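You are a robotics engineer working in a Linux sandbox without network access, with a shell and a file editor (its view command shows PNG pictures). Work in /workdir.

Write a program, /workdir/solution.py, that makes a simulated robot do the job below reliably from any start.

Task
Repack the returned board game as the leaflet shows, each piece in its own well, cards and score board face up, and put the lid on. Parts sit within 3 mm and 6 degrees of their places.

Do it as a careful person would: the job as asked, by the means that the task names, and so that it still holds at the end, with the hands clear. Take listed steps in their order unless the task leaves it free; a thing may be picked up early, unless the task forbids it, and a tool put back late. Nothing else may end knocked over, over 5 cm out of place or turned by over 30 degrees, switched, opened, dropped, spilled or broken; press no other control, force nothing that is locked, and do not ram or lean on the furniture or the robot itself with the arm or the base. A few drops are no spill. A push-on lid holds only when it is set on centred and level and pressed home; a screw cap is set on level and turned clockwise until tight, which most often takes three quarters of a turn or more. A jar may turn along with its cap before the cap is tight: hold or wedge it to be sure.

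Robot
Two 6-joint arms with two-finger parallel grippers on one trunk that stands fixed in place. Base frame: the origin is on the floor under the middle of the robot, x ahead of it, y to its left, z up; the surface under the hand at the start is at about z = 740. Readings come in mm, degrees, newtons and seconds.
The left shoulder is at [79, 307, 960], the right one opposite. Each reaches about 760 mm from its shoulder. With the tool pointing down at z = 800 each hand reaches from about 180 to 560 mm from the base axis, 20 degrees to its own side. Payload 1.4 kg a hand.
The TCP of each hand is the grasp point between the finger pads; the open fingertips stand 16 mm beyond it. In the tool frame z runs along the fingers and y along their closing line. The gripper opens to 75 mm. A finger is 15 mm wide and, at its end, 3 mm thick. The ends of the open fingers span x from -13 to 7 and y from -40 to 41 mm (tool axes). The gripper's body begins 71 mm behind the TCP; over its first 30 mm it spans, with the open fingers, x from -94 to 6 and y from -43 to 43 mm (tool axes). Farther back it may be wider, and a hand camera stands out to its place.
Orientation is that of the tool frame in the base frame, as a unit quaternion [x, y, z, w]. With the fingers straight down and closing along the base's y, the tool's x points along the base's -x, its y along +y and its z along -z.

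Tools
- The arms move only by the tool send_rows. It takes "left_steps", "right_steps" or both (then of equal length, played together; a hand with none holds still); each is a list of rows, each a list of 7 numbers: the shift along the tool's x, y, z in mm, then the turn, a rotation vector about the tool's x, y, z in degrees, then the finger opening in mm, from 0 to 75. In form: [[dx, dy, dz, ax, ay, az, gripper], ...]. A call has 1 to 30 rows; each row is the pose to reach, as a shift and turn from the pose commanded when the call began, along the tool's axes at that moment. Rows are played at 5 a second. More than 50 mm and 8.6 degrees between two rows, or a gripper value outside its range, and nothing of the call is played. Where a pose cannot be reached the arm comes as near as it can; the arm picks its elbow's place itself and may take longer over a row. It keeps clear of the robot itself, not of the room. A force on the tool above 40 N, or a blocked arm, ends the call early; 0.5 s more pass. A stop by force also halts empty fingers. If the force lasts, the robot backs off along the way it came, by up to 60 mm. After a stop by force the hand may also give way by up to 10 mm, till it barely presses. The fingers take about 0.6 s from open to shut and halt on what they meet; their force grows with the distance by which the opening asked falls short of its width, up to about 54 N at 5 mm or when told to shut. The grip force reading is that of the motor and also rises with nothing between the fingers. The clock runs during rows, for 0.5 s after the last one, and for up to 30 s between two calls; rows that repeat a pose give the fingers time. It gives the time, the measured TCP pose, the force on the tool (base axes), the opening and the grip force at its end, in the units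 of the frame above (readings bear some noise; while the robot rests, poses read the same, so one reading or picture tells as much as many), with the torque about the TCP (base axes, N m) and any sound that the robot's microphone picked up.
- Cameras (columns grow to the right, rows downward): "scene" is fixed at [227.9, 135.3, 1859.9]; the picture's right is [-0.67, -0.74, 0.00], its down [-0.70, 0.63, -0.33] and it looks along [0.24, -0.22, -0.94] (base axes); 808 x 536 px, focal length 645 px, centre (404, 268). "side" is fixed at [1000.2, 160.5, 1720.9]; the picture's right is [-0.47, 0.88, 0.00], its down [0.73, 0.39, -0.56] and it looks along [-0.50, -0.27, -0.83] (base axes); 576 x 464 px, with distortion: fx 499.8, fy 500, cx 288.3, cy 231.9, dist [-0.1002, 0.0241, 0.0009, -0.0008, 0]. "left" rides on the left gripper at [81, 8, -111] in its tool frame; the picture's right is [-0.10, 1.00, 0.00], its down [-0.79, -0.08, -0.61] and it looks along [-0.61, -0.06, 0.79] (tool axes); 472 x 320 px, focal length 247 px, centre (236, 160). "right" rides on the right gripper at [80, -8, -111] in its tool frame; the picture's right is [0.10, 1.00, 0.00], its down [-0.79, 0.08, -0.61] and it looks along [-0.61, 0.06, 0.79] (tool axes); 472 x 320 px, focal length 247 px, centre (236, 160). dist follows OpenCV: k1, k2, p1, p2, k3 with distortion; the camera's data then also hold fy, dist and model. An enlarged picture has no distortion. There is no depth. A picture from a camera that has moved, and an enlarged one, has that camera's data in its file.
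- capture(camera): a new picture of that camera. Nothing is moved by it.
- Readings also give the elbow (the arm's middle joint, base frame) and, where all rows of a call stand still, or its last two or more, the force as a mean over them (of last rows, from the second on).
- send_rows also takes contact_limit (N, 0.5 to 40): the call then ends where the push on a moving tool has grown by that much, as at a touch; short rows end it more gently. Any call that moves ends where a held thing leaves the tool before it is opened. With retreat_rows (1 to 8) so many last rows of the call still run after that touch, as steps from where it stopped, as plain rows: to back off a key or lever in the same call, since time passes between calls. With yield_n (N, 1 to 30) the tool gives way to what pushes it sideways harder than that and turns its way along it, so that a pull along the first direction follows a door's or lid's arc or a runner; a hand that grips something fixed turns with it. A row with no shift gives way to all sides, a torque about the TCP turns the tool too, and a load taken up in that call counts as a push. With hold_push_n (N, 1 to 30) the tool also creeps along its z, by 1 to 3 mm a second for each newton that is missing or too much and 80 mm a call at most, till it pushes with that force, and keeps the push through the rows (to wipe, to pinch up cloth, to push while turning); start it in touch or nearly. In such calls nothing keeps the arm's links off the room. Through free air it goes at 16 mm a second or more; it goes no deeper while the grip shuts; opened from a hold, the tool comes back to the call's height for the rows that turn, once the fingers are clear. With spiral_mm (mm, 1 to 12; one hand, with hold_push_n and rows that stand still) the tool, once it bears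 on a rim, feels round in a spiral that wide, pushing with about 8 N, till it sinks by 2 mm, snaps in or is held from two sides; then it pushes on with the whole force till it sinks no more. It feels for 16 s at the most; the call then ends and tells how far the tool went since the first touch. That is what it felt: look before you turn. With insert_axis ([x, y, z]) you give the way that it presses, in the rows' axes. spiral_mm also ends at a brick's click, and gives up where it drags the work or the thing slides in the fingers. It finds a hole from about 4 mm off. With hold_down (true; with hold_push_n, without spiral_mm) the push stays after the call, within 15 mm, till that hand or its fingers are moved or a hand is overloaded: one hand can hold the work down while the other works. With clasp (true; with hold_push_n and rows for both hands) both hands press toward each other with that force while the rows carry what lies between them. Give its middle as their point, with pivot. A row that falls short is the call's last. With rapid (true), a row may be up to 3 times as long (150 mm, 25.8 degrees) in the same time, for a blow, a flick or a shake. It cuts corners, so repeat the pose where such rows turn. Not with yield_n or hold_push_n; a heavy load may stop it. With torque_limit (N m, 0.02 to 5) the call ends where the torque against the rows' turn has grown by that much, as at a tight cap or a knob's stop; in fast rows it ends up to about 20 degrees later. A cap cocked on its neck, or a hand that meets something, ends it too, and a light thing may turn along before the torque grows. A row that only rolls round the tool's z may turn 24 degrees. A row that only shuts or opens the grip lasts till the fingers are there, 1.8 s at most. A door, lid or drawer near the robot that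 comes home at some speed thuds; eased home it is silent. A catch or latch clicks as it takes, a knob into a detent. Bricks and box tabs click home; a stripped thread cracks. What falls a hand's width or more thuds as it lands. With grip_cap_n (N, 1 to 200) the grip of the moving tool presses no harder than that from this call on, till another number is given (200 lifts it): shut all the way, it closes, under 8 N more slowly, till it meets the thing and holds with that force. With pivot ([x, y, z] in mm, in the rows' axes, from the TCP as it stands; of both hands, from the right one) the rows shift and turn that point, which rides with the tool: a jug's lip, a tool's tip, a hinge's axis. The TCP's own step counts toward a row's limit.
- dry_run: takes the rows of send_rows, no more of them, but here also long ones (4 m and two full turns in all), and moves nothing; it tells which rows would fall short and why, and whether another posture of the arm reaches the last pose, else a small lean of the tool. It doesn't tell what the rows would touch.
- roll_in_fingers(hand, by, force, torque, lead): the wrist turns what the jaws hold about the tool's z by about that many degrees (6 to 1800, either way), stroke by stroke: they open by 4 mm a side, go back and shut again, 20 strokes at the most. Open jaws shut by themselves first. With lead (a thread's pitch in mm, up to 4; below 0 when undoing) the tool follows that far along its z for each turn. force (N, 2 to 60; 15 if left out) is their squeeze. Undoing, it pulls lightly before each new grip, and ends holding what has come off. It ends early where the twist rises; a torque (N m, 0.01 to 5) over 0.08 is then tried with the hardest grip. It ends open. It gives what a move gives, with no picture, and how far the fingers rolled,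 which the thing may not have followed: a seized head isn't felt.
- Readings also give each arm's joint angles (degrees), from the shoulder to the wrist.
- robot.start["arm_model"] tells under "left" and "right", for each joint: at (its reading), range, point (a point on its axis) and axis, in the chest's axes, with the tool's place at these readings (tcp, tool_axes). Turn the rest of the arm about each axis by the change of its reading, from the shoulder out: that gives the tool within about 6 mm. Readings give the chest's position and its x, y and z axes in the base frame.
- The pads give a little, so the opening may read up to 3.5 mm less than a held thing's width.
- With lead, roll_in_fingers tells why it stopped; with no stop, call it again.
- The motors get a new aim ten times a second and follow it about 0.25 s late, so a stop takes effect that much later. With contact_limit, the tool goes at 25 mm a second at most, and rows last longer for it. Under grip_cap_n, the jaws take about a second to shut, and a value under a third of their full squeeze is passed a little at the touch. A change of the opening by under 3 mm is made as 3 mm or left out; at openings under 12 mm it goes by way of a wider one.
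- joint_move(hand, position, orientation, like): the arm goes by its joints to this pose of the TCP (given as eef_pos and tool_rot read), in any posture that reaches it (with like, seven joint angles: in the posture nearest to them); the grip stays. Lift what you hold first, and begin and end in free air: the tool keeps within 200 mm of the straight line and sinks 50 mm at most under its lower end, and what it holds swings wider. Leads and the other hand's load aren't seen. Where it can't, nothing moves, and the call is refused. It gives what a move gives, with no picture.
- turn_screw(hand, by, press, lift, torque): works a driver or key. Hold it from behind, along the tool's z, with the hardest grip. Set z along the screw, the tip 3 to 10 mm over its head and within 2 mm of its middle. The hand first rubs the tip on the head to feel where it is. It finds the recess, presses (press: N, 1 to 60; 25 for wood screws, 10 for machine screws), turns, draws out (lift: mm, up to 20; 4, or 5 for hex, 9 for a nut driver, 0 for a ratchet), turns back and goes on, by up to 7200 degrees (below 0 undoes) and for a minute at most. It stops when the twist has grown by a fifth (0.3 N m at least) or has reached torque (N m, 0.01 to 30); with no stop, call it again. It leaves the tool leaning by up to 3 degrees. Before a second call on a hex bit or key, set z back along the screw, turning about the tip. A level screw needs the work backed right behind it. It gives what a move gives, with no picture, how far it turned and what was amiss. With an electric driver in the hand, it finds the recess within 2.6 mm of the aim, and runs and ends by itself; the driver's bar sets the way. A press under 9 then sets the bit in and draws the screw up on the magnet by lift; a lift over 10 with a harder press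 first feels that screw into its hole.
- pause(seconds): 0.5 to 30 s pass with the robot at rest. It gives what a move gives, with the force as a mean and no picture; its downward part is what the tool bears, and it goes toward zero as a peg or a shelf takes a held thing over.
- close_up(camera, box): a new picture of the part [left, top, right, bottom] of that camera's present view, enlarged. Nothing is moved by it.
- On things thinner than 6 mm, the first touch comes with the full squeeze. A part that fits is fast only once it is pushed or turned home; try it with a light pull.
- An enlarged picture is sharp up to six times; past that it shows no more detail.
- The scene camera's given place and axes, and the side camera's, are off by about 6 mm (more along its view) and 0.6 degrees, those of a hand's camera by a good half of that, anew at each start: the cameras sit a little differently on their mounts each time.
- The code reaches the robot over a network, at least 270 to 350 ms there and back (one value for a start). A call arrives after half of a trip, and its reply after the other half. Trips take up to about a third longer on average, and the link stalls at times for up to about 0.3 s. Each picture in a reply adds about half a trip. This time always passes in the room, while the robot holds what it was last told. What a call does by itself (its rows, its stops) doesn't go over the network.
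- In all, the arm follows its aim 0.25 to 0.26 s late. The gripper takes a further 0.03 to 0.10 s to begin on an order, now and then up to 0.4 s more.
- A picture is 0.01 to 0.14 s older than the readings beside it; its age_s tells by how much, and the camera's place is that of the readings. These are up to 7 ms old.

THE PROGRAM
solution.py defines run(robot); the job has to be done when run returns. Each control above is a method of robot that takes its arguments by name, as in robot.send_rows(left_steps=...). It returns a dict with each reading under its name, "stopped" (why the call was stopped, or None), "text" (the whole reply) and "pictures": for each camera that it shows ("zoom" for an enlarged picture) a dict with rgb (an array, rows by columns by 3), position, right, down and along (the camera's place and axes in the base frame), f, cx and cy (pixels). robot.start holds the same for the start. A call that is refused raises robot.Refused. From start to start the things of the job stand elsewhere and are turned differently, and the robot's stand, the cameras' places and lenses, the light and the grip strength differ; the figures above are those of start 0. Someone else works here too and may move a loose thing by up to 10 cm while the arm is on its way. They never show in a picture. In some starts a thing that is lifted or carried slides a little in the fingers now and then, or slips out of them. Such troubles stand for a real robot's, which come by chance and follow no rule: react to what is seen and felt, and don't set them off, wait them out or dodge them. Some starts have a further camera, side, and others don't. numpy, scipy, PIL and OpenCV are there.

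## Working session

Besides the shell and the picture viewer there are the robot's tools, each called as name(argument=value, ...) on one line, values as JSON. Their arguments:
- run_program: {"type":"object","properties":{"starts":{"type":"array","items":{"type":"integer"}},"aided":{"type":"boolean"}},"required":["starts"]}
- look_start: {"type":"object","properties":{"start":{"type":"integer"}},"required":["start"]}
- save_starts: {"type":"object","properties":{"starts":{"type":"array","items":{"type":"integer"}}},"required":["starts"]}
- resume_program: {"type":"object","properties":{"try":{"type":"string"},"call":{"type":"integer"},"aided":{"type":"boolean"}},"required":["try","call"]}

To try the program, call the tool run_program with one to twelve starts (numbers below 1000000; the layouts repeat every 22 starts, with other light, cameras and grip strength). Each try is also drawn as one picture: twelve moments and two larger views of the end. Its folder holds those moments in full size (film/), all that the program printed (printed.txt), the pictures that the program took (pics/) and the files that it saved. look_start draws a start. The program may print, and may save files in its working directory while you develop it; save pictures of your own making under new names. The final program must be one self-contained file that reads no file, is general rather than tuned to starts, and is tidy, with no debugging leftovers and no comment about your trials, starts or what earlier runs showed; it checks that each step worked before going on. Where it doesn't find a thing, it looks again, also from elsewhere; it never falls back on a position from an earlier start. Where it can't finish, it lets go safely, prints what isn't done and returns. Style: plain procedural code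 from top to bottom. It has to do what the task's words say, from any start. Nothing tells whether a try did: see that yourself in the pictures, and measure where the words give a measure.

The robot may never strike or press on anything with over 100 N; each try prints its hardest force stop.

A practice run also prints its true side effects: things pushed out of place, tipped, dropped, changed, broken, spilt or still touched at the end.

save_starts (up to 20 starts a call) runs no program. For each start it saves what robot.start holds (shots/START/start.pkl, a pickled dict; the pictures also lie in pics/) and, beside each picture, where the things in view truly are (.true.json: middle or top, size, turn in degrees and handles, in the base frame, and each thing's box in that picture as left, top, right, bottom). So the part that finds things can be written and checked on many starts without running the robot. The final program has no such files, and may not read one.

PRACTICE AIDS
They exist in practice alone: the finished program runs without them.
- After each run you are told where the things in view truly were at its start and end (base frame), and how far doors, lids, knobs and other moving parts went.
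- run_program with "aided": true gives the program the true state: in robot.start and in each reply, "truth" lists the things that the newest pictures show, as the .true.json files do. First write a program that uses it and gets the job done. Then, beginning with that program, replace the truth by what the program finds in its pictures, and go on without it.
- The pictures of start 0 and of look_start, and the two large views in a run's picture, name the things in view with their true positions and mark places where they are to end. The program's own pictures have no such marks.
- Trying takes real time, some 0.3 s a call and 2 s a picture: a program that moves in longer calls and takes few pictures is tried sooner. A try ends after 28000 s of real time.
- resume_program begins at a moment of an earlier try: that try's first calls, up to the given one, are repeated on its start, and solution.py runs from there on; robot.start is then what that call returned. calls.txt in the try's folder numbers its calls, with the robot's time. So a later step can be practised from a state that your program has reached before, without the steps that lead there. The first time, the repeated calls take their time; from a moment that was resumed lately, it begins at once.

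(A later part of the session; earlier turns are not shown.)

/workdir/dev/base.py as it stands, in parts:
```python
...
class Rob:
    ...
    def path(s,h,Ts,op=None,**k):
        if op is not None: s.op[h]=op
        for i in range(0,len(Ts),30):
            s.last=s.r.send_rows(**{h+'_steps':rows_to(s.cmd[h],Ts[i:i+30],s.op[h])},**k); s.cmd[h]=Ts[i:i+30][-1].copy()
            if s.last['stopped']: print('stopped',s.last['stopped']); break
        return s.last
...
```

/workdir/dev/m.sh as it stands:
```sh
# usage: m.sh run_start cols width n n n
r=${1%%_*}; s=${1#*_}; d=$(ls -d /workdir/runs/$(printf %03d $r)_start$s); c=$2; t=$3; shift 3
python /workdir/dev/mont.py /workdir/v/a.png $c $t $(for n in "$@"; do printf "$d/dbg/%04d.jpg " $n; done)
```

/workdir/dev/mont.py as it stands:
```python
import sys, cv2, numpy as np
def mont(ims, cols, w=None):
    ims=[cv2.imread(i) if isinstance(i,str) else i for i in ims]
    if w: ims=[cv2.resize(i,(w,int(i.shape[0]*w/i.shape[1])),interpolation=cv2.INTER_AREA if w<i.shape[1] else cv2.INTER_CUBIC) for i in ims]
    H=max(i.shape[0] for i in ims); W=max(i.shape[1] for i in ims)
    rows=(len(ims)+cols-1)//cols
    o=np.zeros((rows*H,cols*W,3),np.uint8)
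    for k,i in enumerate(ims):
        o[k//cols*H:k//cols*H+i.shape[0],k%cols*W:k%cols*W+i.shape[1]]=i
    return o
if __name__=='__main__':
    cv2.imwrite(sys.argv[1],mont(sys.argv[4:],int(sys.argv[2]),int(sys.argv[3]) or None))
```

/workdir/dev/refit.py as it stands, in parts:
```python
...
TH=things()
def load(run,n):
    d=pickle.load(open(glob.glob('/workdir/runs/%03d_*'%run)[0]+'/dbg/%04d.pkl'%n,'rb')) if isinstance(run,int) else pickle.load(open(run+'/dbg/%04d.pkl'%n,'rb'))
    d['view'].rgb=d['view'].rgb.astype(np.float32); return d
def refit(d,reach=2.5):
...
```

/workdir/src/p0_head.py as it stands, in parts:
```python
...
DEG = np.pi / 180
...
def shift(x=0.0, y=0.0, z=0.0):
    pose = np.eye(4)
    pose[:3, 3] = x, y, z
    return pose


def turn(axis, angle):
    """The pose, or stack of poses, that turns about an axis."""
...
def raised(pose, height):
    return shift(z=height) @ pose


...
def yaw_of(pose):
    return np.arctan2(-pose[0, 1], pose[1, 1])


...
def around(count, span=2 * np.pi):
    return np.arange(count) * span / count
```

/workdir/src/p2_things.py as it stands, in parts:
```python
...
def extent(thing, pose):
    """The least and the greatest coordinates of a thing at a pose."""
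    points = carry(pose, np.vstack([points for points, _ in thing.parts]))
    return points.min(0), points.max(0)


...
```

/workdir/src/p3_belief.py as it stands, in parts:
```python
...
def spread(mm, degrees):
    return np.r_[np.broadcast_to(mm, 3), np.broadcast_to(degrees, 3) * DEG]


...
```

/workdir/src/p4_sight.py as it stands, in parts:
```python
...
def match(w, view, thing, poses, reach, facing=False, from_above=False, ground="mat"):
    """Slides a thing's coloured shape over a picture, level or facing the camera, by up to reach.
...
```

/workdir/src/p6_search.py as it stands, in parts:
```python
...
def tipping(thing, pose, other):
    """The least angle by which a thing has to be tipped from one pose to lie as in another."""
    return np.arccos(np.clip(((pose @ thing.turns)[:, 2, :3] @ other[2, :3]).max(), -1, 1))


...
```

```bash
cd /workdir; cat src/p4_sight.py
```

```text
# ---------------------------------------------------------------- pictures

# Hue and its tolerance in degrees, and the saturations between which a colour comes to count.
COLOURS = {"red": (-10, 22, 0.2, 0.4), "orange": (-58, 16, 0.15, 0.35), "yellow": (-85, 13, 0.3, 0.55),
           "tan": (-68, 24, 0.1, 0.22), "green": (-147, 22, 0.4, 0.56), "teal": (160, 26, 0.15, 0.3),
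           "blue": (136, 24, 0.2, 0.4), "purple": (61, 32, 0.07, 0.2)}
MAT_TINT, MAT_FROM_WHITE = np.array([-0.15, -0.29]), np.array([-0.21, -0.16])
# How red, green and blue change outwards across each kind of edge of the box.
BOX_CUES = np.array([[0.5, 0.5, 0], [-0.8, 0, 0.3], [-0.8, 0, 0.3], [0.7, 0.3, -0.6], [0.7, 0.3, -0.8]])


def chroma(rgb):
    logs = np.log(rgb + 8)
    return logs[..., ::2] - logs[..., 1:2]


def likeness(view, rgb, colour):
    """How much each pixel looks like a colour, from 0 to 1."""
    from_mat = chroma(rgb) - view.tint
    tone = from_mat + MAT_FROM_WHITE
    saturation, level = norm(tone, axis=-1), rgb[..., 1] / view.level
    if colour == "mat":
        return ramp(norm(from_mat, axis=-1), 0.2, 0.11)
    if colour == "mint":
        pale = ramp(norm(tone - 1.4 * MAT_FROM_WHITE, axis=-1), 0.26, 0.18) * ramp(level, 1.1, 1.22)
        return np.maximum(pale, likeness(view, rgb, "green"))
    if colour == "white":
        return ramp(saturation, 0.24, 0.16) * ramp(level, 1.05, 1.3)
    if colour == "grey":
        return ramp(saturation, 0.22, 0.14) * ramp(level, 0.2, 0.35)
    if colour == "dark":
        return ramp(saturation, 0.4, 0.25) * ramp(level, 0.75, 0.55) * ramp(norm(from_mat, axis=-1), 0.08, 0.16)
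    hue, tolerance, faint, clear = COLOURS[colour]
    off = np.abs(wrapped(np.arctan2(tone[..., 1], tone[..., 0]) - hue * DEG)) / DEG
    return ramp(saturation, faint, clear) * ramp(off, 1.4 * tolerance, 0.8 * tolerance)


def new_view(w, camera, picture):
    rgb = cv2.GaussianBlur(np.asarray(picture["rgb"], np.float32), (0, 0), 0.7)
    view = Record(camera=camera, rgb=rgb, f=picture["f"], centre=np.array([picture["cx"], picture["cy"]]),
                  size=np.array(rgb.shape[1::-1]), joints=None)
    if camera in HANDS:
        joints = joints_for(camera, picture_pose(picture) @ inv(w.arms[camera].mount))
        view.joints = joints if np.isfinite(joints).all() else w.arms[camera].joints
        note_joints(w, camera, view.joints)
    sample = rgb[::4, ::4]
    tones = chroma(sample)
    mat = (norm(tones - MAT_TINT, axis=-1) < 0.17) & (sample[..., 1] > 50)
    if mat.mean() > 0.15:
        w.tints[camera] = np.median(tones[mat], 0), np.median(sample[mat, 1])
    view.tint, view.level = w.tints.get(camera, (MAT_TINT, 125.0))
    return view


def take_view(w, camera):
    return new_view(w, camera, w.robot.capture(camera=camera)["pictures"][camera])


def project(view, points):
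    """Pixels of points given in the camera's frame."""
    return view.centre + view.f * points[..., :2] / np.maximum(points[..., 2:], 5)


def take_close_view(w, camera, points, margin):
    """An enlarged picture of the points and a margin in mm around them."""
    first = w.robot.start["pictures"][camera]
    size = np.array(first["rgb"].shape[1::-1])
    local = carry(inv(camera_belief(w, camera)[0]), points)
    pixels = project(Record(f=first["f"], centre=np.array([first["cx"], first["cy"]])), local)
    low, high = np.clip(pixels.min(0), 0, size), np.clip(pixels.max(0), 0, size)
    share = max(1 / 6, ((high - low + 2 * margin * first["f"] / max(local[:, 2].mean(), 50)) / size).max())
    if share > 0.85:
        return take_view(w, camera)
    corner = np.clip((low + high - share * size) / 2, 0, size * (1 - share))
    reply = w.robot.close_up(camera=camera, box=np.r_[corner, corner + share * size].tolist())
    return new_view(w, camera, reply["pictures"]["zoom"])


def view_of(w, camera, thing, margin=8.0):
    return take_close_view(w, camera, carry(pose_of(w, thing), np.vstack([p for p, _ in thing.parts])), margin)


def sample(view, pixels):
    flat = (pixels.reshape(len(pixels), -1, 2) - 0.5).astype(np.float32)
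    rgb = cv2.remap(view.rgb, flat, None, cv2.INTER_LINEAR, borderMode=cv2.BORDER_REPLICATE)
    return rgb.reshape(pixels.shape[:-1] + (3,))


def hull(pixels):
    """The indices of the corners of a convex outline, and the outward normals of its sides."""
    order = cv2.convexHull(pixels.astype(np.float32), returnPoints=False).ravel()
    sides = np.roll(pixels[order], -1, 0) - pixels[order]
    return order, sides[:, ::-1] * (1, -1) / (norm(sides, axis=1)[:, None] + 1e-9)


def outside(pixels, outline):
    """How far pixels lie outside the convex outline of other pixels; below 0 inside it."""
    order, normals = hull(outline)
    return (pixels @ normals.T - (outline[order] * normals).sum(1)).max(-1)


def hand_outlines(w, view):
    """The outlines of the hands and arms that may hide something in a picture."""
    to_camera = inv(camera_belief(w, view.camera)[0])
    outlines = []
    for hand, arm in w.arms.items():
        if hand == view.camera or not (arm.parked or view.camera in HANDS):
            pieces = hand_pieces(arm.width)
            if hand != view.camera:
                links = inv(tool_at(hand, arm.joints)) @ link_poses(hand, arm.joints)
                pieces += [block(140, 120, 220) + (-56, 0, -210), block(100, 40, 40) + (50, 0, -118),
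                           carry(links[1], block(80, 100, 330) + (0, 0, 132)), carry(links[2], block(320, 80, 90) + (122, 0, 50))]
            outlines += [project(view, carry(to_camera @ tool_pose(w, hand), piece)) for piece in pieces]
    return outlines


def in_sight(view, pixels, outlines, margin):
    free = ((pixels > margin) & (pixels < view.size - margin)).all(-1)
    for outline in outlines:
        free &= outside(pixels, outline) > margin
    return free


def solids_of(w, things):
    """The blocks that make up things, as pairs of a pose and half sizes."""
    return [(pose @ shift(*middle), half) for thing in things if thing.found
            for pose in [pose_of(w, thing)] for middle, half in thing.solids]


def blocked(points, eye, solids):
    """Which points are hidden from an eye by solids."""
    hidden = np.zeros(len(points), bool)
    for pose, half in solids:
        local = carry(inv(pose), np.vstack([points, eye]))
        ray = local[-1] - local[:-1] + 1e-9
        a, b = (0.2 - half - local[:-1]) / ray, (half - 0.2 - local[:-1]) / ray
        enter, leave = np.minimum(a, b).max(1), np.maximum(a, b).min(1)
        hidden |= (leave > np.maximum(enter, 0)) & (enter < 1)
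    return hidden


# ---------------------------------------------------------------- matching coloured shapes

def match(w, view, thing, poses, reach, facing=False, from_above=False, ground="mat"):
    """Slides a thing's coloured shape over a picture, level or facing the camera, by up to reach.

    The poses share one place. Gives the best few pairs of a score from 0 to 1 and a pose.
    """
    camera = camera_belief(w, view.camera)[0]
    plane = shift(*poses[0][:3, 3])
    if facing:
        plane[:3, :3] = camera[:3, :3]
    else:
        plane[2, 3] = extent(thing, poses[0])[1][2] - thing.size.min() / 5
    eye = np.array([0, 0, 1e5]) if from_above else (inv(plane) @ camera)[:3, 3]
    cell = np.sqrt(thing.size[:2].prod()) / (9 if from_above else 24)
    cell = min(cell, 6.0 if from_above else 2.5)
    marks = [(points, colour) for points, colour in thing.marks if np.ptp(points[:, 0]) > 3 * cell]
    # Much else is grey, so a grey part tells only against the mat, and with the coloured part beside it.
    pale = any(colour == "grey" for _, colour in thing.parts)
    colours = [colour for colour in dict.fromkeys(colour for _, colour in thing.parts + marks)
               if colour and not (pale and colour == "grey" and ground != "mat")]
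    shapes = []
    for pose in poses:
        parts = sorted(thing.parts, key=lambda part: -norm(carry(pose, part[0]).mean(0) - camera[:3, 3]))
        local = [(carry(inv(plane) @ pose, points), colour) for points, colour in parts + marks]
        shapes.append([((eye + (p - eye) * eye[2] / (eye[2] - p[:, 2:]))[:, :2] / cell, colour) for p, colour in local])
    gap, ring = (1.5, 3.5) if from_above else (1, 5)
    half = int(min(max(np.abs(p).max() for shape in shapes for p, _ in shape), 120) + ring + 1)
    moves = (np.broadcast_to(reach, 2) / cell).astype(int) + 1
    grid = np.meshgrid(*[np.arange(-half - m, half + m + 1) * cell for m in moves], [0.0])
    points = carry(inv(camera) @ plane, np.stack(grid, -1)[:, :, 0])
    pixels = project(view, points)
    seen = in_sight(view, pixels, hand_outlines(w, view), 1) & (points[..., 2] > 20)
    if from_above:
        rgb = sample(view, pixels)
        view = Record(tint=view.tint, level=cv2.medianBlur(rgb[..., 1].astype(np.uint8), 41) + 1.0)
    else:
        blur = 0.4 * cell * view.f / norm(eye)
        rgb = sample(Record(rgb=cv2.GaussianBlur(view.rgb, (0, 0), blur)), pixels)
    glare = 0.5 * likeness(view, rgb, "white")
    layers = [likeness(view, rgb, colour) for colour in colours]
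    backdrop = (1 - np.max(layers, 0)) * (likeness(view, rgb, "mat") if ground == "mat" else 1)
    layers = [np.maximum(layer, glare) for layer in layers]

    def total(layer, mask):
        return cv2.matchTemplate((layer * seen).astype(np.float32), mask.astype(np.float32), cv2.TM_CCORR)

    scores = []
    for shape in shapes:
        labels = np.zeros((2 * half + 1, 2 * half + 1), np.uint8)
        for outline, colour in shape:
            corners = cv2.convexHull(np.round((outline + half) * 16).astype(np.int32))
            if colour:
                cv2.fillConvexPoly(labels, corners, 1 + colours.index(colour) if colour in colours else 255, shift=4)
            else:
                labels[(cv2.fillConvexPoly(labels * 0, corners, 1, shift=4) > 0) & (labels == 0)] = 255
        body = (labels > 0) & (labels < 255)
        distance = cv2.distanceTransform((labels == 0).astype(np.uint8), cv2.DIST_L2, 3)
        rim = (distance > gap) & (distance <= ring)
        inner = sum(total(layer, labels == 1 + k) for k, layer in enumerate(layers))
        if pale:
            inner *= ramp((total(layers[0], labels == 1) + 2) / (total(1, labels == 1) + 2), 0, 0.4)
        scores.append(inner / np.maximum(total(1, body), 0.4 * body.sum() + 1)
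                      * total(backdrop, rim) / np.maximum(total(1, rim), 0.3 * rim.sum()))
    best, which = np.max(scores, 0), np.argmax(scores, 0)
    matches = []
    for _ in range(4):
        row, column = np.unravel_index(best.argmax(), best.shape)
        move = plane[:3, :2] @ (np.array([column, row]) - moves) * cell
        matches.append((float(best[row, column]), shift(*move) @ poses[which[row, column]]))
        cv2.circle(best, (int(column), int(row)), int(thing.size[:2].min() / cell), 0, -1)
    return matches


# ---------------------------------------------------------------- fitting edges

def shows_top(view, pose, pixels_per_mm=2):
    """Whether a picture shows the print on a thing's top clearly."""
    distance = norm(pose[:3, 3])
    return view.f > pixels_per_mm * distance and -pose[:3, 2] @ pose[:3, 3] > 0.45 * distance


def outline_points(view, thing, pose):
    """Points on a thing's outline in its own frame, their outward normals in the picture, and their parts."""
    outlines = [project(view, carry(pose, points)) for points, _ in thing.parts + thing.lines]
    sharp = shows_top(view, pose, 2 if thing.size.max() < 100 else 0.8)
    spacing = max(2.0, 0.06 * np.sqrt(thing.size[:2].prod()) * view.f / max(norm(pose[:3, 3]), 120) / 2)
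    found = []
    for k, ((points, colour), outline) in enumerate(zip(thing.parts + thing.lines * int(sharp), outlines)):
        if colour is None:
            continue
        order, normals = hull(outline)
        ahead = np.roll(order, -1)
        ends = np.r_[0, np.cumsum(norm(outline[ahead] - outline[order], axis=1))]
        places = np.interp(np.linspace(0, ends[-1], int(np.clip(ends[-1] / spacing, 8, 500)), endpoint=False) + 0.5,
                           ends, np.arange(len(ends)))
        side = np.minimum(places.astype(int), len(order) - 1)
        samples = points[order[side]] + (places - side)[:, None] * (points[ahead[side]] - points[order[side]])
        pixels, keep = project(view, carry(pose, samples)), np.ones(len(samples), bool)
        if thing.die and thing.holder and len(thing.lines) > 3 and sharp:
            keep &= samples[:, 2] > 6
        for j, (other, other_colour) in enumerate(thing.parts):
            nearer = norm(carry(pose, other).mean(0)) < norm(carry(pose, points).mean(0))
            if j != k < len(thing.parts) and (nearer or other_colour == colour):
                keep &= outside(pixels, outlines[j]) > -0.3
        found.append((samples[keep], normals[side[keep]], np.full(keep.sum(), k)))
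    return [np.concatenate(column) for column in zip(*found)]


def box_points(view, box, pose):
    """The same for the edges of the box that stand out from where it is seen, with their kinds."""
    eye, points, out, kinds = inv(pose)[:3, 3], box.edges[:, :3], box.edges[:, 3:], box.kinds
    facing = ((eye - points) * out).sum(1) > 0
    keep = np.where((kinds == 1) | (kinds == 3), ~facing, facing | (kinds == 0))
    behind = points + (points - eye) * ((BOX_TOP - INSERT_TOP) / max(eye[2] - BOX_TOP, 1))
    keep &= (kinds != 2) | (np.abs(behind[:, :2]) < (BOX_X - 4, BOX_Y - 4)).all(1)
    keep &= ~blocked(points, eye, [(shift(*middle), half) for middle, half in box.solids])
    points, out = points[keep], out[keep]
    pixels = project(view, carry(pose, points))
    along = project(view, carry(pose, points + 0.5 * np.cross((0, 0, 1), out))) - pixels
    normals = along[:, ::-1] * (1, -1) / (norm(along, axis=1)[:, None] + 1e-9)
    normals *= np.sign(((project(view, carry(pose, points + 0.5 * out)) - pixels) * normals).sum(1))[:, None]
    return points, normals, kinds[keep]


def edge_offsets(view, thing, pixels, normals, kinds, reach):
    """How far along its normal each point's edge lies, and how clear that edge is, from 0 to 1."""
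    places = np.arange(-reach - 3, reach + 3.01, 0.5)
    line = pixels[:, None] + places[:, None] * normals[:, None]
    across = (normals[:, ::-1] * (1, -1))[:, None]
    profile = sum(sample(view, line + k * across) for k in (-1, 0, 1)) / 3
    inner, outer = profile[:, 4:-8] + 12, profile[:, 8:-4] + 12
    change, places = 2 * (outer - inner) / (outer + inner), places[6:-6]
    if thing.name == "box":
        strength = (change * BOX_CUES[kinds][:, None]).sum(-1)
    else:
        colours = np.array([colour for _, colour in thing.parts + thing.lines])[kinds]
        own, printed = np.zeros(profile.shape[:2]), colours == "white"
        for colour in set(colours):
            own[colours == colour] = likeness(view, profile[colours == colour], colour)
        for colour in {colour for _, colour in thing.marks} | ({"white"} if thing.name else set()):
            own = np.maximum(own, 0.6 * likeness(view, profile, colour))
        gate = np.clip(own[:, :-12] - own[:, 12:], 0, 1)
        strength = norm(change - 0.6 * change.mean(-1, keepdims=True), axis=-1) * (0.2 + 0.8 * gate)
        within, beyond = inner.min(-1), outer.min(-1)
        strength[printed] = (2 * (within - beyond) / (within + beyond) * ramp(within / inner.max(-1), 0.35, 0.6))[printed]
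    rows = np.arange(len(pixels))
    rank = np.minimum(strength, 0.3 + 0.2 * strength) * np.exp(-0.5 * (places / reach) ** 2)
    at = np.clip(rank.argmax(1), 1, len(places) - 2)
    clear = ramp(strength[rows, at], 0.04, 0.18)
    slope = ((outer - inner) * (change / (outer + inner))[rows, at][:, None]).sum(-1)
    for _ in range(4):
        at = np.clip(at - 1 + np.argmax([slope[rows, at + k] for k in (-1, 0, 1)], 0), 1, len(places) - 2)
    before, peak, after = (slope[rows, at + k] for k in (-1, 0, 1))
    return places[at] + 0.5 * np.clip(0.5 * (before - after) / np.minimum(before - 2 * peak + after, -1e-9), -1, 1), clear


def fit(w, view, thing, start=None, reach=2.5, need=0.45, surprise=np.inf):
    """Fits a thing's edges to a picture, looking up to reach mm aside, and gives the share that fits.

    The filter learns from it if that share is as large as needed. A fit that lies more spreads from what
    was expected than the surprise allows counts as none. The thing's support is the number of points that fit.
    """
    camera, by_camera = camera_belief(w, view.camera)
    world, by_thing = belief(w, thing.name, thing.holder)
    expected = inv(camera) @ world
    slope = by_thing - adjoint(inv(expected)) @ by_camera
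    prior = slope @ w.cov @ slope.T + np.diag(spread(0.08, 0.05) ** 2)
    pose = expected if start is None else inv(camera) @ start
    scale = view.f / max(norm(pose[:3, 3]), 120)
    outlines = hand_outlines(w, view) if thing.name else []
    solids = solids_of(w, [other for other in w.things if other is not thing and thing.name])
    tolerance, stride = max(1.0, 0.3 * scale), max(1.0, scale / 4)
    for pixels_aside in np.geomspace(max(reach * scale, 4), max(0.6 * scale, 2.5), 5):
        points, normals, kinds = (box_points if thing.name == "box" else outline_points)(view, thing, pose)
        local = carry(pose, points)
        pixels = project(view, local)
        keep = in_sight(view, pixels, outlines, max(3, scale)) & (local[:, 2] > 20)
        keep &= ~blocked(carry(camera, local), camera[:3, 3], solids)
        if keep.sum() < 12:
            thing.support = 0
            return 0.0
        points, normals, pixels, kinds = points[keep], normals[keep], pixels[keep], kinds[keep]
        offsets, clear = edge_offsets(view, thing, pixels, normals * stride, kinds, pixels_aside / stride)
        targets, bias = (pixels * normals).sum(1) + offsets * stride, 0
        for _ in range(3):
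            local = carry(pose, points)
            errors = targets - (project(view, local) * normals).sum(1)
            pull = np.c_[normals, -(normals * local[:, :2]).sum(1) / local[:, 2]] * view.f / local[:, 2:] @ pose[:3, :3]
            rows = np.c_[pull, np.cross(points, pull)]
            weights = clear / (1 + (4 * (errors - bias) / pixels_aside) ** 2) * min(1, 40 / len(points)) / (0.4 * tolerance) ** 2
            # Glare and blur shift all edges of one kind alike, so such a shift says little about the pose.
            members = (kinds[:, None] == np.arange(kinds.max() + 1)) * weights[:, None]
            means = (members / (members.sum(0) + (0.4 * tolerance) ** -2)).T
            bias, telling = (means @ errors)[kinds], (rows - (means @ rows)[kinds]).T * weights
            information, away = telling @ rows, as_step(inv(expected) @ pose)
            pose = pose @ as_pose(np.linalg.solve(information + inv(prior), telling @ errors - inv(prior) @ away))
    errors -= bias
    step = as_step(inv(expected) @ pose)
    thing.support = np.sum((np.abs(errors) < tolerance) & (clear > 0.3)) * (step @ inv(prior) @ step < surprise ** 2)
    share = thing.support / len(points)
    dbg_fit(w, view, thing, locals())  #DBG
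    if share >= need:
        learn(w, slope, prior, step, information)
    return share
```

```bash
cd /workdir; cat dev/refit.py; sed -n '/^def dbg_fit/,/^def /p' dev/dbg.py; cat src/p3_belief.py | sed -n '60,153p'
```

```text
import sys,pickle,glob; sys.path[:0]=['/workdir','/workdir/dev']
import solution as S; from solution import *
S._D.save=False
def things():
    b=new_box(); P=new_pieces(); b.edges,b.kinds=box_edges(P); return {t.name:t for t in [b,new_lid()]+P}
TH=things()
def load(run,n):
    d=pickle.load(open(glob.glob('/workdir/runs/%03d_*'%run)[0]+'/dbg/%04d.pkl'%n,'rb')) if isinstance(run,int) else pickle.load(open(run+'/dbg/%04d.pkl'%n,'rb'))
    d['view'].rgb=d['view'].rgb.astype(np.float32); return d
def refit(d,reach=2.5):
    t=TH[d['name']]
    S.camera_belief=lambda w,c:(d['camera'],np.zeros((6,6)))
    S.belief=lambda w,n,h:(d['camera']@d['expected'],np.eye(6))
    S.hand_outlines=lambda w,v:d['outlines']; S.solids_of=lambda w,x:d['solids']
    w=Record(cov=d['prior']-np.diag(spread(.08,.05)**2),things=[],arms={},value={})
    s=S.fit(w,d['view'],t,reach=reach,need=2)
    return s,S._D.last,S._D.im
def dbg_fit(w,view,thing,L):
    if L['need']==np.inf and _D.save: return
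    _D.n+=1; _D.last=L
    st=as_step(inv(L['expected'])@L['pose']); R=L['world'][:3,:3]
    dbg('  fit',_D.n,view.camera,thing.name,'f%d n%d share %.2f'%(view.f,len(L['points']),L['share']),'step',R@st[:3],R@st[3:]/DEG,'chi %.1f'%np.sqrt(st@inv(L['prior'])@st),'' if L['share']>=L['need'] else 'REJECT')
    im=np.clip(view.rgb[...,::-1],0,255).astype(np.uint8).copy()
    for u,e,c in zip(project(view,carry(L['pose'],L['points'])),L['errors'],L['clear']):
        cv2.circle(im,(int(u[0]*4-2),int(u[1]*4-2)),3,(0,255,0) if abs(e)<L['tolerance'] and c>.3 else (255,0,255),-1,cv2.LINE_AA,2)
    cv2.putText(im,'%d %s %.2f'%(_D.n,thing.name,L['share']),(4,16),0,.55,(255,255,255),1,cv2.LINE_AA)
    _D.im=im
    if _D.save:
        _os.makedirs('dbg',exist_ok=True); cv2.imwrite('dbg/%04d.jpg'%_D.n,im,[1,85])
        if _D.keep: _pickle.dump(dict(view=Record(**{**view.__dict__,'rgb':np.round(view.rgb).astype(np.uint8)}),name=thing.name,pose=L['pose'],expected=L['expected'],prior=L['prior'],outlines=L['outlines'],camera=L['camera'],solids=L['solids'],share=L['share'],held=thing.holder,width={h:a.width for h,a in w.arms.items()},mount=w.value.get(view.camera)),open('dbg/%04d.pkl'%_D.n,'wb'))
def dbg_play(w,paths,reply):
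        add_unknown(w, thing.name, np.eye(4), np.ones(6))
    w.first_cov = w.cov.copy()
    return w


def note_joints(w, hand, joints):
    """Takes in a new reading; the more a joint has turned, the less is known of its play."""
    arm, at = w.arms[hand], w.index[hand + " play"]
    keep = 0.97 * np.exp(-np.abs(joints - arm.joints) / (0.8 * DEG))
    arm.lead = np.clip(arm.lead + (joints - arm.joints) / (0.2 * DEG), -1, 1)
    arm.joints = joints
    w.value[hand + " play"] *= keep
    w.cov[at] *= keep[:, None]
    w.cov[:, at] *= keep
    w.cov[at, at] += np.diag((1 - keep ** 2) * PLAY_SPREAD ** 2)


def joint_error(w, hand, joints):
    return w.value[hand + " offset"] + w.value[hand + " sag"] * weight_torques(hand, joints)


def tool_belief(w, hand):
    """The tool's true pose, and how it changes with the unknowns."""
    read, lead = w.arms[hand].joints, w.arms[hand].lead
    loose = w.value[hand + " play"] + w.value[hand + " bend"] - w.value[hand + " lash"] * lead
    poses = link_poses(hand, read + joint_error(w, hand, read) + loose)
    by_joint = np.stack([adjoint(inv(poses[-1]) @ pose)[:, 3 + axis] for pose, axis in zip(poses, JOINT_AXES)], 1)
    by_joint *= joint_signs(hand)
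    slope = np.zeros((6, len(w.cov)))
    for name in (" offset", " play", " bend"):
        slope[:, w.index[hand + name]] = by_joint
    slope[:, w.index[hand + " sag"]] = by_joint * weight_torques(hand, read)
    slope[:, w.index[hand + " lash"]] = -by_joint * lead
    from_base = shift(*-shoulder(hand)) @ poses[-1]
    slope[:, w.index[hand + " base"]] = adjoint(inv(from_base))
    return w.value[hand + " base"] @ from_base, slope


def belief(w, name, holder):
    """The pose of a camera or thing, which may ride on a hand, and how it changes with the unknowns."""
    base, slope = tool_belief(w, holder) if holder else (np.eye(4), np.zeros((6, len(w.cov))))
    if name is None:
        return base, slope
    slope = adjoint(inv(w.value[name])) @ slope
    slope[:, w.index[name]] += np.eye(6)
    return base @ w.value[name], slope


def tool_pose(w, hand):
    return tool_belief(w, hand)[0]


def camera_belief(w, camera):
    return belief(w, camera, camera if camera in HANDS else None)


def pose_of(w, thing):
    return belief(w, thing.name, thing.holder)[0] if thing.holder else w.value[thing.name]


def loosen(w, thing, doubt):
    """Adds doubt about a thing's pose: along the base's axes, or about the pads along the axes of its holder."""
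    pose, at = w.value[thing.name], w.index[thing.name]
    inward = adjoint(inv(pose) @ shift(*(PAD if thing.holder else pose[:3, 3])))
    inward[5] *= 0.01 if thing.round else 1
    w.cov[at, at] += inward @ np.diag(doubt ** 2) @ inward.T


def forget(w, name, doubt=np.zeros(6)):
    at = w.index[name]
    w.cov[at] = w.cov[:, at] = 0
    w.cov[at, at] = np.diag(doubt ** 2)


def suppose(w, thing, pose, doubt, holder=None):
    """Forgets what was known of a thing and takes it to be at a pose."""
    forget(w, thing.name)
    w.value[thing.name] = inv(tool_pose(w, holder)) @ pose if holder else pose.copy()
    thing.found, thing.holder = True, holder
    loosen(w, thing, doubt)


def learn(w, slope, prior, step, information):
    """Takes in a fitted step of a relative pose, with the information that the picture gave on it."""
    weight = inv(prior)
    gain = w.cov @ slope.T
    change = gain @ weight @ step
    w.cov -= gain @ (weight - weight @ inv(information + weight) @ weight) @ gain.T
    w.cov = (w.cov + w.cov.T) / 2
    for name, at in w.index.items():
        value = w.value[name]
        w.value[name] = value + change[at] if value.ndim == 1 else value @ as_pose(change[at])
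```

```bash
cd /workdir; cat > dev/tt.py <<'E'
from refit import *
import re,os
rows=[]
for d in sorted(glob.glob('/workdir/runs/044*')+glob.glob('/workdir/runs/037*')+glob.glob('/workdir/runs/035*')):
    L=open(d+'/log.txt').read().split('\n')
    for i,l in enumerate(L):
        if l.startswith('SEAT') and ' True ' in l:
            m=re.match(r'  fit (\d+)',L[i-1]); n=int(m.group(1))
            if not os.path.exists(d+'/dbg/%04d.pkl'%n): continue
            D=load(d,n)
            if D['share']>0.86: continue
            t=TH[D['name']]; seat=D['camera']@D['pose']; best=(0,)
            for way in around(4):
                for tilt in (12,28,45) if t.size.max()<100 else (3,):
                    R=turn(Z,yaw_of(seat)+way)@turn(Y,tilt*DEG)@turn(Z,-yaw_of(seat)-way)
                    p=shift(*seat[:3,3])@R@shift(*-seat[:3,3])@seat
                    p=raised(p,extent(t,seat)[0][2]-extent(t,p)[0][2])
                    E=dict(D); E['expected']=inv(D['camera'])@p; E['prior']=np.diag(spread(2.5,7)**2)
                    s,LL,_=refit(E,3); q=D['camera']@LL['pose']
                    tp=tipping(t,q,seat)/DEG
                    if tp>7: best=max(best,(round(s,2),round(tp),round(q[2,3]-seat[2,3],1),t.support))
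            s,LL,_=refit(D,3)
            print(d[-11:],n,D['name'],round(D['share'],2),t.support,best)
E
python dev/tt.py 2>&1 | grep -v "^  fit" | sed 's/np.float64//g; s/np.int64//g' | sort -k5,5 | awk '{print}' | head -70
```

```text
044_start39 293 second die 0.56 53 ((1.0), 58, (0.8), (100))
044_start39 320 second die 0.56 46 ((1.0), 31, (1.2), (89))
044_start39 380 second die 0.59 49 ((1.0), 31, (0.9), (86))
044_start39 350 second die 0.6 49 ((1.0), 32, (1.1), (88))
044_start39 280 second die 0.61 63 ((1.0), 31, (0.5), (81))
044_start39 175 second die 0.63 75 ((0.95), 56, (2.3), (139))
044_start50 359 blue pawn 0.63 28 ((0.96), 8, (2.4), (52))
037_start22 282 red pawn 0.68 34 ((0.95), 9, (-0.2), (53))
037_start28 320 yellow pawn 0.68 29 ((0.7), 17, (0.7), (28))
044_start43 256 orange cards 0.72 158 ((0.52), 42, (16.0), (77))
035_start15 319 green pawn 0.75 49 ((0.94), 19, (3.1), (49))
037_start20 263 orange cards 0.75 165 ((0.6), 42, (17.1), (86))
/035_start5 239 red pawn 0.76 38 ((0.89), 26, (0.4), (55))
035_start12 330 score board 0.76 345 (0,)
037_start20 196 green pawn 0.76 39 ((0.78), 12, (0.9), (42))
037_start28 318 blue pawn 0.76 39 ((0.9), 31, (1.2), (55))
037_start17 321 orange cards 0.77 172 ((0.47), 21, (0.4), (130))
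044_start39 371 orange cards 0.77 171 ((0.52), 10, (4.3), (120))
037_start17 196 green pawn 0.78 40 ((0.83), 19, (0.4), (49))
037_start22 284 blue pawn 0.78 29 ((0.94), 16, (3.2), (51))
044_start39 310 orange cards 0.78 175 ((0.53), 9, (4.5), (122))
044_start39 341 orange cards 0.78 174 ((0.52), 10, (4.3), (118))
037_start17 291 orange cards 0.79 179 ((0.45), 30, (15.3), (125))
037_start28 244 blue pawn 0.79 41 ((0.92), 11, (1.3), (54))
035_start12 310 red pawn 0.8 44 ((0.9), 30, (0.0), (66))
035_start14 282 yellow pawn 0.8 44 ((0.91), 8, (2.3), (51))
037_start20 277 red pawn 0.8 44 ((0.91), 24, (-0.4), (40))
044_start32 262 yellow pawn 0.8 47 ((1.0), 10, (-1.3), (43))
035_start15 242 green pawn 0.81 55 ((0.96), 44, (-1.7), (65))
037_start17 212 red pawn 0.81 49 ((0.96), 46, (-0.3), (68))
037_start17 277 green pawn 0.81 51 ((1.0), 9, (-2.1), (50))
044_start50 379 green pawn 0.81 57 ((0.93), 14, (1.5), (52))
/035_start5 310 yellow pawn 0.82 54 ((0.95), 16, (0.9), (54))
044_start39 295 green pawn 0.82 51 ((1.0), 14, (1.4), (43))
044_start50 308 yellow pawn 0.82 51 ((0.98), 17, (-1.4), (44))
/035_start5 219 green pawn 0.83 47 ((1.0), 9, (-1.9), (40))
035_start12 306 second die 0.83 20 ((0.94), 10, (1.0), (51))
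035_start14 248 red pawn 0.83 49 ((0.9), 17, (1.9), (37))
035_start15 315 first die 0.83 78 ((1.0), 14, (-1.6), (114))
037_start19 265 green pawn 0.83 53 ((0.95), 11, (-1.0), (52))
037_start22 209 green pawn 0.83 58 ((1.0), 24, (1.6), (53))
044_start29 264 orange cards 0.83 75 ((0.77), 7, (4.9), (78))
044_start39 283 orange cards 0.83 54 ((0.81), 9, (7.9), (72))
044_start50 252 red pawn 0.83 43 ((0.95), 20, (0.6), (63))
035_start15 270 red pawn 0.84 50 ((0.91), 46, (-1.4), (62))
037_start28 286 blue pawn 0.84 40 ((0.96), 11, (2.1), (45))
044_start39 191 green pawn 0.84 43 ((0.96), 21, (1.1), (53))
044_start50 324 red pawn 0.84 46 ((0.97), 18, (2.9), (35))
044_start50 381 red pawn 0.84 47 ((1.0), 18, (1.0), (49))
035_start14 228 green pawn 0.85 44 ((1.0), 11, (0.5), (34))
037_start17 302 green pawn 0.85 63 ((1.0), 9, (-1.5), (58))
037_start19 186 green pawn 0.85 44 ((0.92), 13, (2.9), (47))
044_start32 222 red pawn 0.85 51 ((1.0), 9, (-1.6), (43))
044_start39 249 yellow pawn 0.85 52 ((0.98), 23, (2.5), (41))
044_start39 322 green pawn 0.85 64 ((1.0), 15, (1.6), (53))
044_start39 382 green pawn 0.85 64 ((1.0), 17, (2.1), (71))
044_start50 272 blue pawn 0.85 40 ((0.92), 17, (2.5), (34))
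037_start28 344 score board 0.86 307 (0,)
044_start29 276 green pawn 0.86 55 ((0.98), 11, (-1.5), (45))
044_start39 264 green pawn 0.86 54 ((1.0), 15, (1.8), (43))
044_start50 322 green pawn 0.86 58 ((0.98), 10, (-0.9), (48))
037_start17 296 timer 0.84 35 ((0.81), 13, (1.0), (43))
037_start20 269 timer 0.67 42 ((0.44), 17, (12.6), (59))
037_start28 277 timer 0.81 55 ((0.43), 22, (12.9), (53))
044_start43 261 timer 0.76 58 ((0.88), 7, (-3.0), (50))
037_start28 309 timer 0.86 67 ((0.34), 12, (15.3), (46))
/035_start5 296 timer 0.85 71 ((0.37), 10, (14.0), (49))
044_start50 349 timer 0.82 71 ((0.39), 23, (13.5), (70))
044_start29 270 timer 0.86 75 ((0.33), 11, (12.6), (42))
037_start17 271 timer 0.78 76 ((0.31), 11, (10.4), (38))
```

```bash
cd /workdir; cat dev/rep.py; cat dev/build.py; sed -n '/^def dbg_save/,$p' dev/dbg.py | head -60; grep -n "TROUBLE\|== state\|SLID\|PACK\|STAGE" runs/044_start29/log.txt | sed -n 1,60p | cut -c1-120
```

```text
def rep(p,*pairs):
    s=open(p).read()
    for a,b in zip(pairs[::2],pairs[1::2]):
        assert a in s,(p,a); s=s.replace(a,b)
    open(p,'w').write(s)
def cut(p,a,b,new):
    s=open(p).read(); i=s.index(a); j=s.index(b,i) if b else len(s); open(p,'w').write(s[:i]+new+s[j:])
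import sys,glob,re
final='final' in sys.argv
src=''.join(open(f).read() for f in sorted(glob.glob('/workdir/src/p*.py')))
if final: src=''.join(l for l in src.splitlines(True) if '#DBG' not in l)
else: src+='\n\n'+open('/workdir/dev/dbg.py').read()
src=src.rstrip()+'\n'
for a in sys.argv[1:]:
    if a.endswith('.py'): src+='\n\n'+open(a).read()
for a in sys.argv[1:]:
    if re.fullmatch(r'\d+(_\d+)?:\d+',a):
        r,n=a.split(':'); n=int(n); r,_,s=r.partition('_'); d=glob.glob('/workdir/runs/%03d_start%s'%(int(r),s or '*'))[0]; src+='_D.resume=(%r,%d)\n'%(d,n); print(d)
open('/workdir/solution.py','w').write(src)
print(len(src.splitlines()),'lines')
def dbg_save(w):
    d={k:v for k,v in w.__dict__.items() if k not in ('robot','box','lid','pieces','things')}
    th=[{k:v for k,v in t.__dict__.items() if k not in _STATIC} for t in w.things]
    _pickle.dump((d,th),open('state/%04d.pkl'%w.robot._n,'wb')); dbg('== state',w.robot._n)
def dbg_load(w):
    if not _D.resume: return True
    d,th=_pickle.load(open('%s/state/%04d.pkl'%_D.resume,'rb')); w.__dict__.update(d)
    for t,x in zip(w.things,th): t.__dict__.update(x)
    for h in HANDS:
        if h+' bend' not in w.value: add_unknown(w,h+' bend',np.zeros(6),np.zeros(6))
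    return False
72:== state 60
74:STAGE first die 0.6 right [ 410. -320.  749.] t=112/63
89:== state 80
91:STAGE red pawn 0.8 left [410. 360. 756.] t=153/86
106:== state 101
115:== state 118
116:PACK orange cards inf None None t=244/127
117:STAGE orange cards 2.3 left [490. 240. 749.] t=244/128
133:== state 138
134:PACK orange cards 0.0 left 0.0 t=281/142
165:== state 169
166:PACK purple cards 0.0 left 0.0 t=326/164
191:== state 198
192:PACK tub 3.2 left 20.0 t=371/186
193:STAGE tub 1.9 right [ 410. -200.  753.] t=371/187
200:TROUBLE the tub is not where it was t=393/194
219:== state 212
220:PACK tub 3.5 left 20.0 t=403/199
221:STAGE tub 2.0 right [ 410. -200.  753.] t=403/200
228:TROUBLE the tub is not where it was t=418/205
247:== state 223
248:PACK tub 4.1 left 20.0 t=427/210
249:STAGE tub 3.0 right [ 410. -200.  753.] t=427/211
257:TROUBLE the tub is not where it was t=446/217
276:== state 237
277:PACK tub 3.6 left 20.0 t=456/222
278:STAGE tub 2.9 right [ 410. -200.  753.] t=456/223
304:== state 266
305:PACK timer inf None None t=503/248
306:STAGE timer 2.3 right [ 490. -120.  751.] t=503/254
315:SLID [ 0.27 -0.05 -2.99 -0.13 -6.81  0.14] t=541/271
325:== state 292
326:PACK timer 0.0 right 0.0 t=562/282
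351:== state 322
352:PACK first die 0.2 right 10.0 t=606/306
380:== state 351
381:PACK second die 0.6 left 0.0 t=650/327
406:== state 379
407:PACK green pawn 0.5 left 10.0 t=695/352
432:== state 409
433:PACK red pawn 0.0 left 0.0 t=740/375
458:== state 438
459:PACK blue pawn 0.0 left 0.0 t=781/398
484:== state 465
485:PACK yellow pawn 0.0 left 0.0 t=819/420
510:== state 492
545:PACK score board 0.3 right 10.0 t=874/451
574:== state 545
587:== state 562
```

```bash
cd /workdir; sed -n '193,205p;221,232p;249,261p;278,300p' runs/044_start29/log.txt | sed 's/  */ /g' | cut -c1-170; grep " tub " runs/044_start29/log.txt | head -3 | cut -c1-200
```

```text
STAGE tub 1.9 right [ 410. -200. 753.] t=371/187
 again tub [0.63, 0.42] [0.67, 0.67, 0.67]
 fit 106 right tub f682 n101 share 0.67 step [ 3.11 -0.25 1.17] [ 0.03 -0.22 -0.01] chi 1.1 
 fit 107 right tub f899 n70 share 0.53 step [-1.92 2.16 0.97] [-0.05 -0.04 0.1 ] chi 2.2 REJECT
 fit 108 right tub f899 n69 share 0.49 step [-1.97 2.98 0.49] [-0.09 -0.02 0.01] chi 1.1 REJECT
 again tub [0.03, 0.04] [0.49]
 fit 109 right tub f899 n69 share 0.49 step [-1.96 3.02 0.48] [-0.12 -0.01 0. ] chi 1.1 REJECT
TROUBLE the tub is not where it was t=393/194
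search scene tub [377. 144. 753.] -> tub [('tub', [0.92, 0.38, 0.04])]
 fit 110 scene tub f3962 n167 share 0.96 step [ 0.61 0.09 -0.64] [-0.14 0.05 -0. ] chi 0.8 
left off [-0.08 0.4 -0.18 2.57 0.75 -1.87] base [ 5.64 0.75 -2.13 0.31 -1.11 0.02] mount [ 84.71 8.25 -111.63] given [ 81.49 7.79 -110.97]
right off [ 0.04 0.06 -0.45 0.84 -1.15 -0.65] base [ 1.78 -0.28 1.13 -0.08 -0.36 0.01] mount [ 81.74 -7.25 -113.2 ] given [ 81.04 -7.21 -110.29]
 box (array([312.83, 0.4 , 739.53]), np.float64(-90.6), np.float64(1.0)) 
STAGE tub 2.0 right [ 410. -200. 753.] t=403/200
 again tub [0.61, 0.42] [0.7, 0.7, 0.69]
 fit 111 right tub f682 n97 share 0.70 step [0.73 0.97 0.84] [-0. -0.19 0.02] chi 1.0 
 fit 112 right tub f896 n66 share 0.53 step [-1.55 1.78 0.88] [-0.02 -0.03 0.11] chi 1.9 REJECT
 fit 113 right tub f896 n66 share 0.52 step [-1.6 2.48 0.49] [-0.08 -0.03 -0. ] chi 1.0 REJECT
 again tub [0.03, 0.03] [0.52]
 fit 114 right tub f896 n66 share 0.52 step [-1.61 2.49 0.49] [-0.11 -0.03 -0. ] chi 1.0 REJECT
TROUBLE the tub is not where it was t=418/205
search scene tub [377. 144. 753.] -> tub [('tub', [0.92, 0.38, 0.04])]
 fit 115 scene tub f3964 n166 share 0.95 step [ 0.64 0.21 -0.43] [-0.07 0.01 0.01] chi 0.5 
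left off [-0.07 0.4 -0.16 2.57 0.75 -1.87] base [ 5.71 0.79 -2.09 0.31 -1.11 0.02] mount [ 84.71 8.26 -111.63] given [ 81.49 7.79 -110.97]
right off [ 0.05 0.01 -0.44 0.81 -1.17 -0.61] base [ 1.88 -0.44 1.26 -0.13 -0.32 0.01] mount [ 81.78 -7.26 -113.17] given [ 81.04 -7.21 -110.29]
STAGE tub 3.0 right [ 410. -200. 753.] t=427/211
 again tub [0.6, 0.41] [0.62, 0.62, 0.62]
 fit 116 right tub f680 n98 share 0.62 step [0.68 0.83 0.76] [-0.01 -0.17 -0.02] chi 1.0 
 fit 117 right tub f896 n66 share 0.56 step [-2.18 1.77 0.7 ] [-0.04 0.02 0.14] chi 2.1 
 fit 118 right tub f870 n43 share 0.49 step [-0.65 0.54 0.46] [0.08 0.02 0.08] chi 1.0 REJECT
 fit 119 right tub f870 n43 share 0.51 step [-0.65 0.61 0.43] [0.09 0.03 0.02] chi 0.6 REJECT
 again tub [0.04, 0.01] [0.49]
 fit 120 right tub f870 n43 share 0.49 step [-0.65 0.71 0.4 ] [0.08 0.04 0.02] chi 0.5 REJECT
TROUBLE the tub is not where it was t=446/217
search scene tub [377. 144. 753.] -> tub [('tub', [0.92, 0.38, 0.04])]
 fit 121 scene tub f3964 n166 share 0.96 step [ 0.65 0.29 -0.34] [-0.05 0.01 0.01] chi 0.4 
left off [-0.08 0.4 -0.15 2.57 0.75 -1.87] base [ 5.71 0.76 -2.07 0.3 -1.12 0.02] mount [ 84.71 8.26 -111.63] given [ 81.49 7.79 -110.97]
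right off [ 0.04 -0.07 -0.45 0.81 -1.24 -0.6 ] base [ 1.96 -0.46 1.25 -0.21 -0.29 0.01] mount [ 81.88 -7.31 -113.12] given [ 81.04 -7.21 -110.29]
STAGE tub 2.9 right [ 410. -200. 753.] t=456/223
 again tub [0.94, 0.75] [0.91, 0.91, 0.91]
 fit 122 left tub f711 n176 share 0.91 step [-0.03 -2.08 1.12] [ 0.21 -0.06 -0.03] chi 2.2 
 fit 123 left tub f892 n164 share 0.93 step [-0.3 -0.3 0.61] [ 0.26 0.01 -0.01] chi 1.9 
 fit 124 left tub f849 n162 share 0.89 step [0.62 0.74 0.27] [ 0.26 -0.04 0.09] chi 1.8 
 grip error [ 0.66 0.89 -0.78 0.02 -0.1 0.2 ]
 width 34.5 36
 fit 125 left tub f698 n125 share 0.76 step [-0.09 0.28 -0.75] [ 1.62 -0.11 -0.01] chi 0.5 
 slide? 0.76 0.76 95 95 [ 0.28 -0.09 0.72 -0.11 1.62 0.04] 1.0
 fit 126 left tub f698 n125 share 0.76 step [-0.08 0.42 -0.6 ] [ 1.49 -0.12 -0.01] chi 1.0 
 fit 127 left tub f700 n125 share 0.64 step [-0.08 0.42 -3.65] [11.25 2.57 -0. ] chi 1.7 
 slide? 0.63 0.64 79 80 [-0.08 0.01 -0.07 -0.14 -0.46 0.01] 3.8
 fit 128 left tub f700 n125 share 0.63 step [ 0.06 -0.11 0.05] [-0.29 -0.16 0. ] chi 0.6 
 fit 129 left box f247 n256 share 0.86 step [-0.17 -0.32 -0.03] [-0.06 0.06 -0. ] chi 0.5 
 fit 130 left box f247 n264 share 0.85 step [0.2 0.02 0.07] [-0.04 0.03 -0.05] chi 0.7 
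 fit 131 left tub f568 n125 share 0.76 step [-0.06 0.26 0.4 ] [-0.22 -0.06 0. ] chi 0.9 
 fit 132 left box f568 n100 share 0.86 step [ 0.08 -0.56 0.75] [-0.17 0.03 0.1 ] chi 1.6 
 look [ 0.46 0.3 -1.21] [ 0.09 -0.11 2.51] [ 4.8 -6.2 -2.4]
 fit 133 left tub f566 n77 share 0.83 step [ 0.04 -0.27 -0.22] [-0.23 -0.02 0. ] chi 0.6 
 fit 134 left box f566 n92 share 0.86 step [-0.19 -0.21 0.17] [-0.07 0.07 -0.02] chi 0.9 
 look [ 0.49 0.39 -1.19] [ 0.66 0.15 -4.36] [-3.2 3.4 1.5]
 fit 135 left box f247 n266 share 0.00 step [ 4.04 -0.1 0.07] [-0.09 -0.63 -0.43] chi 5.7 REJECT
 fit 136 left box f247 n268 share 0.82 step [ 5.73 -1.09 -0.48] [-0.15 -0.04 -2.15] chi 2.1 
search scene tub [393. 136. 753.] -> tub [('yellow pawn', [0.4, 0.45]), ('tub', [0.93, 0.37, 0.04])]
  fit 4 scene tub f3964 n167 share 0.98 step [ 0.78  0.41 -0.46] [ 0.01 -0.01  0.04] chi 0.4 
    tub (array([375.85, 147.52, 752.99]), np.float64(0.0), np.float64(1.0)) 
```

```bash
cd /workdir; sh dev/m.sh 44_29 3 400 106 107 109 117 118 122
```

```text
(no output)
```

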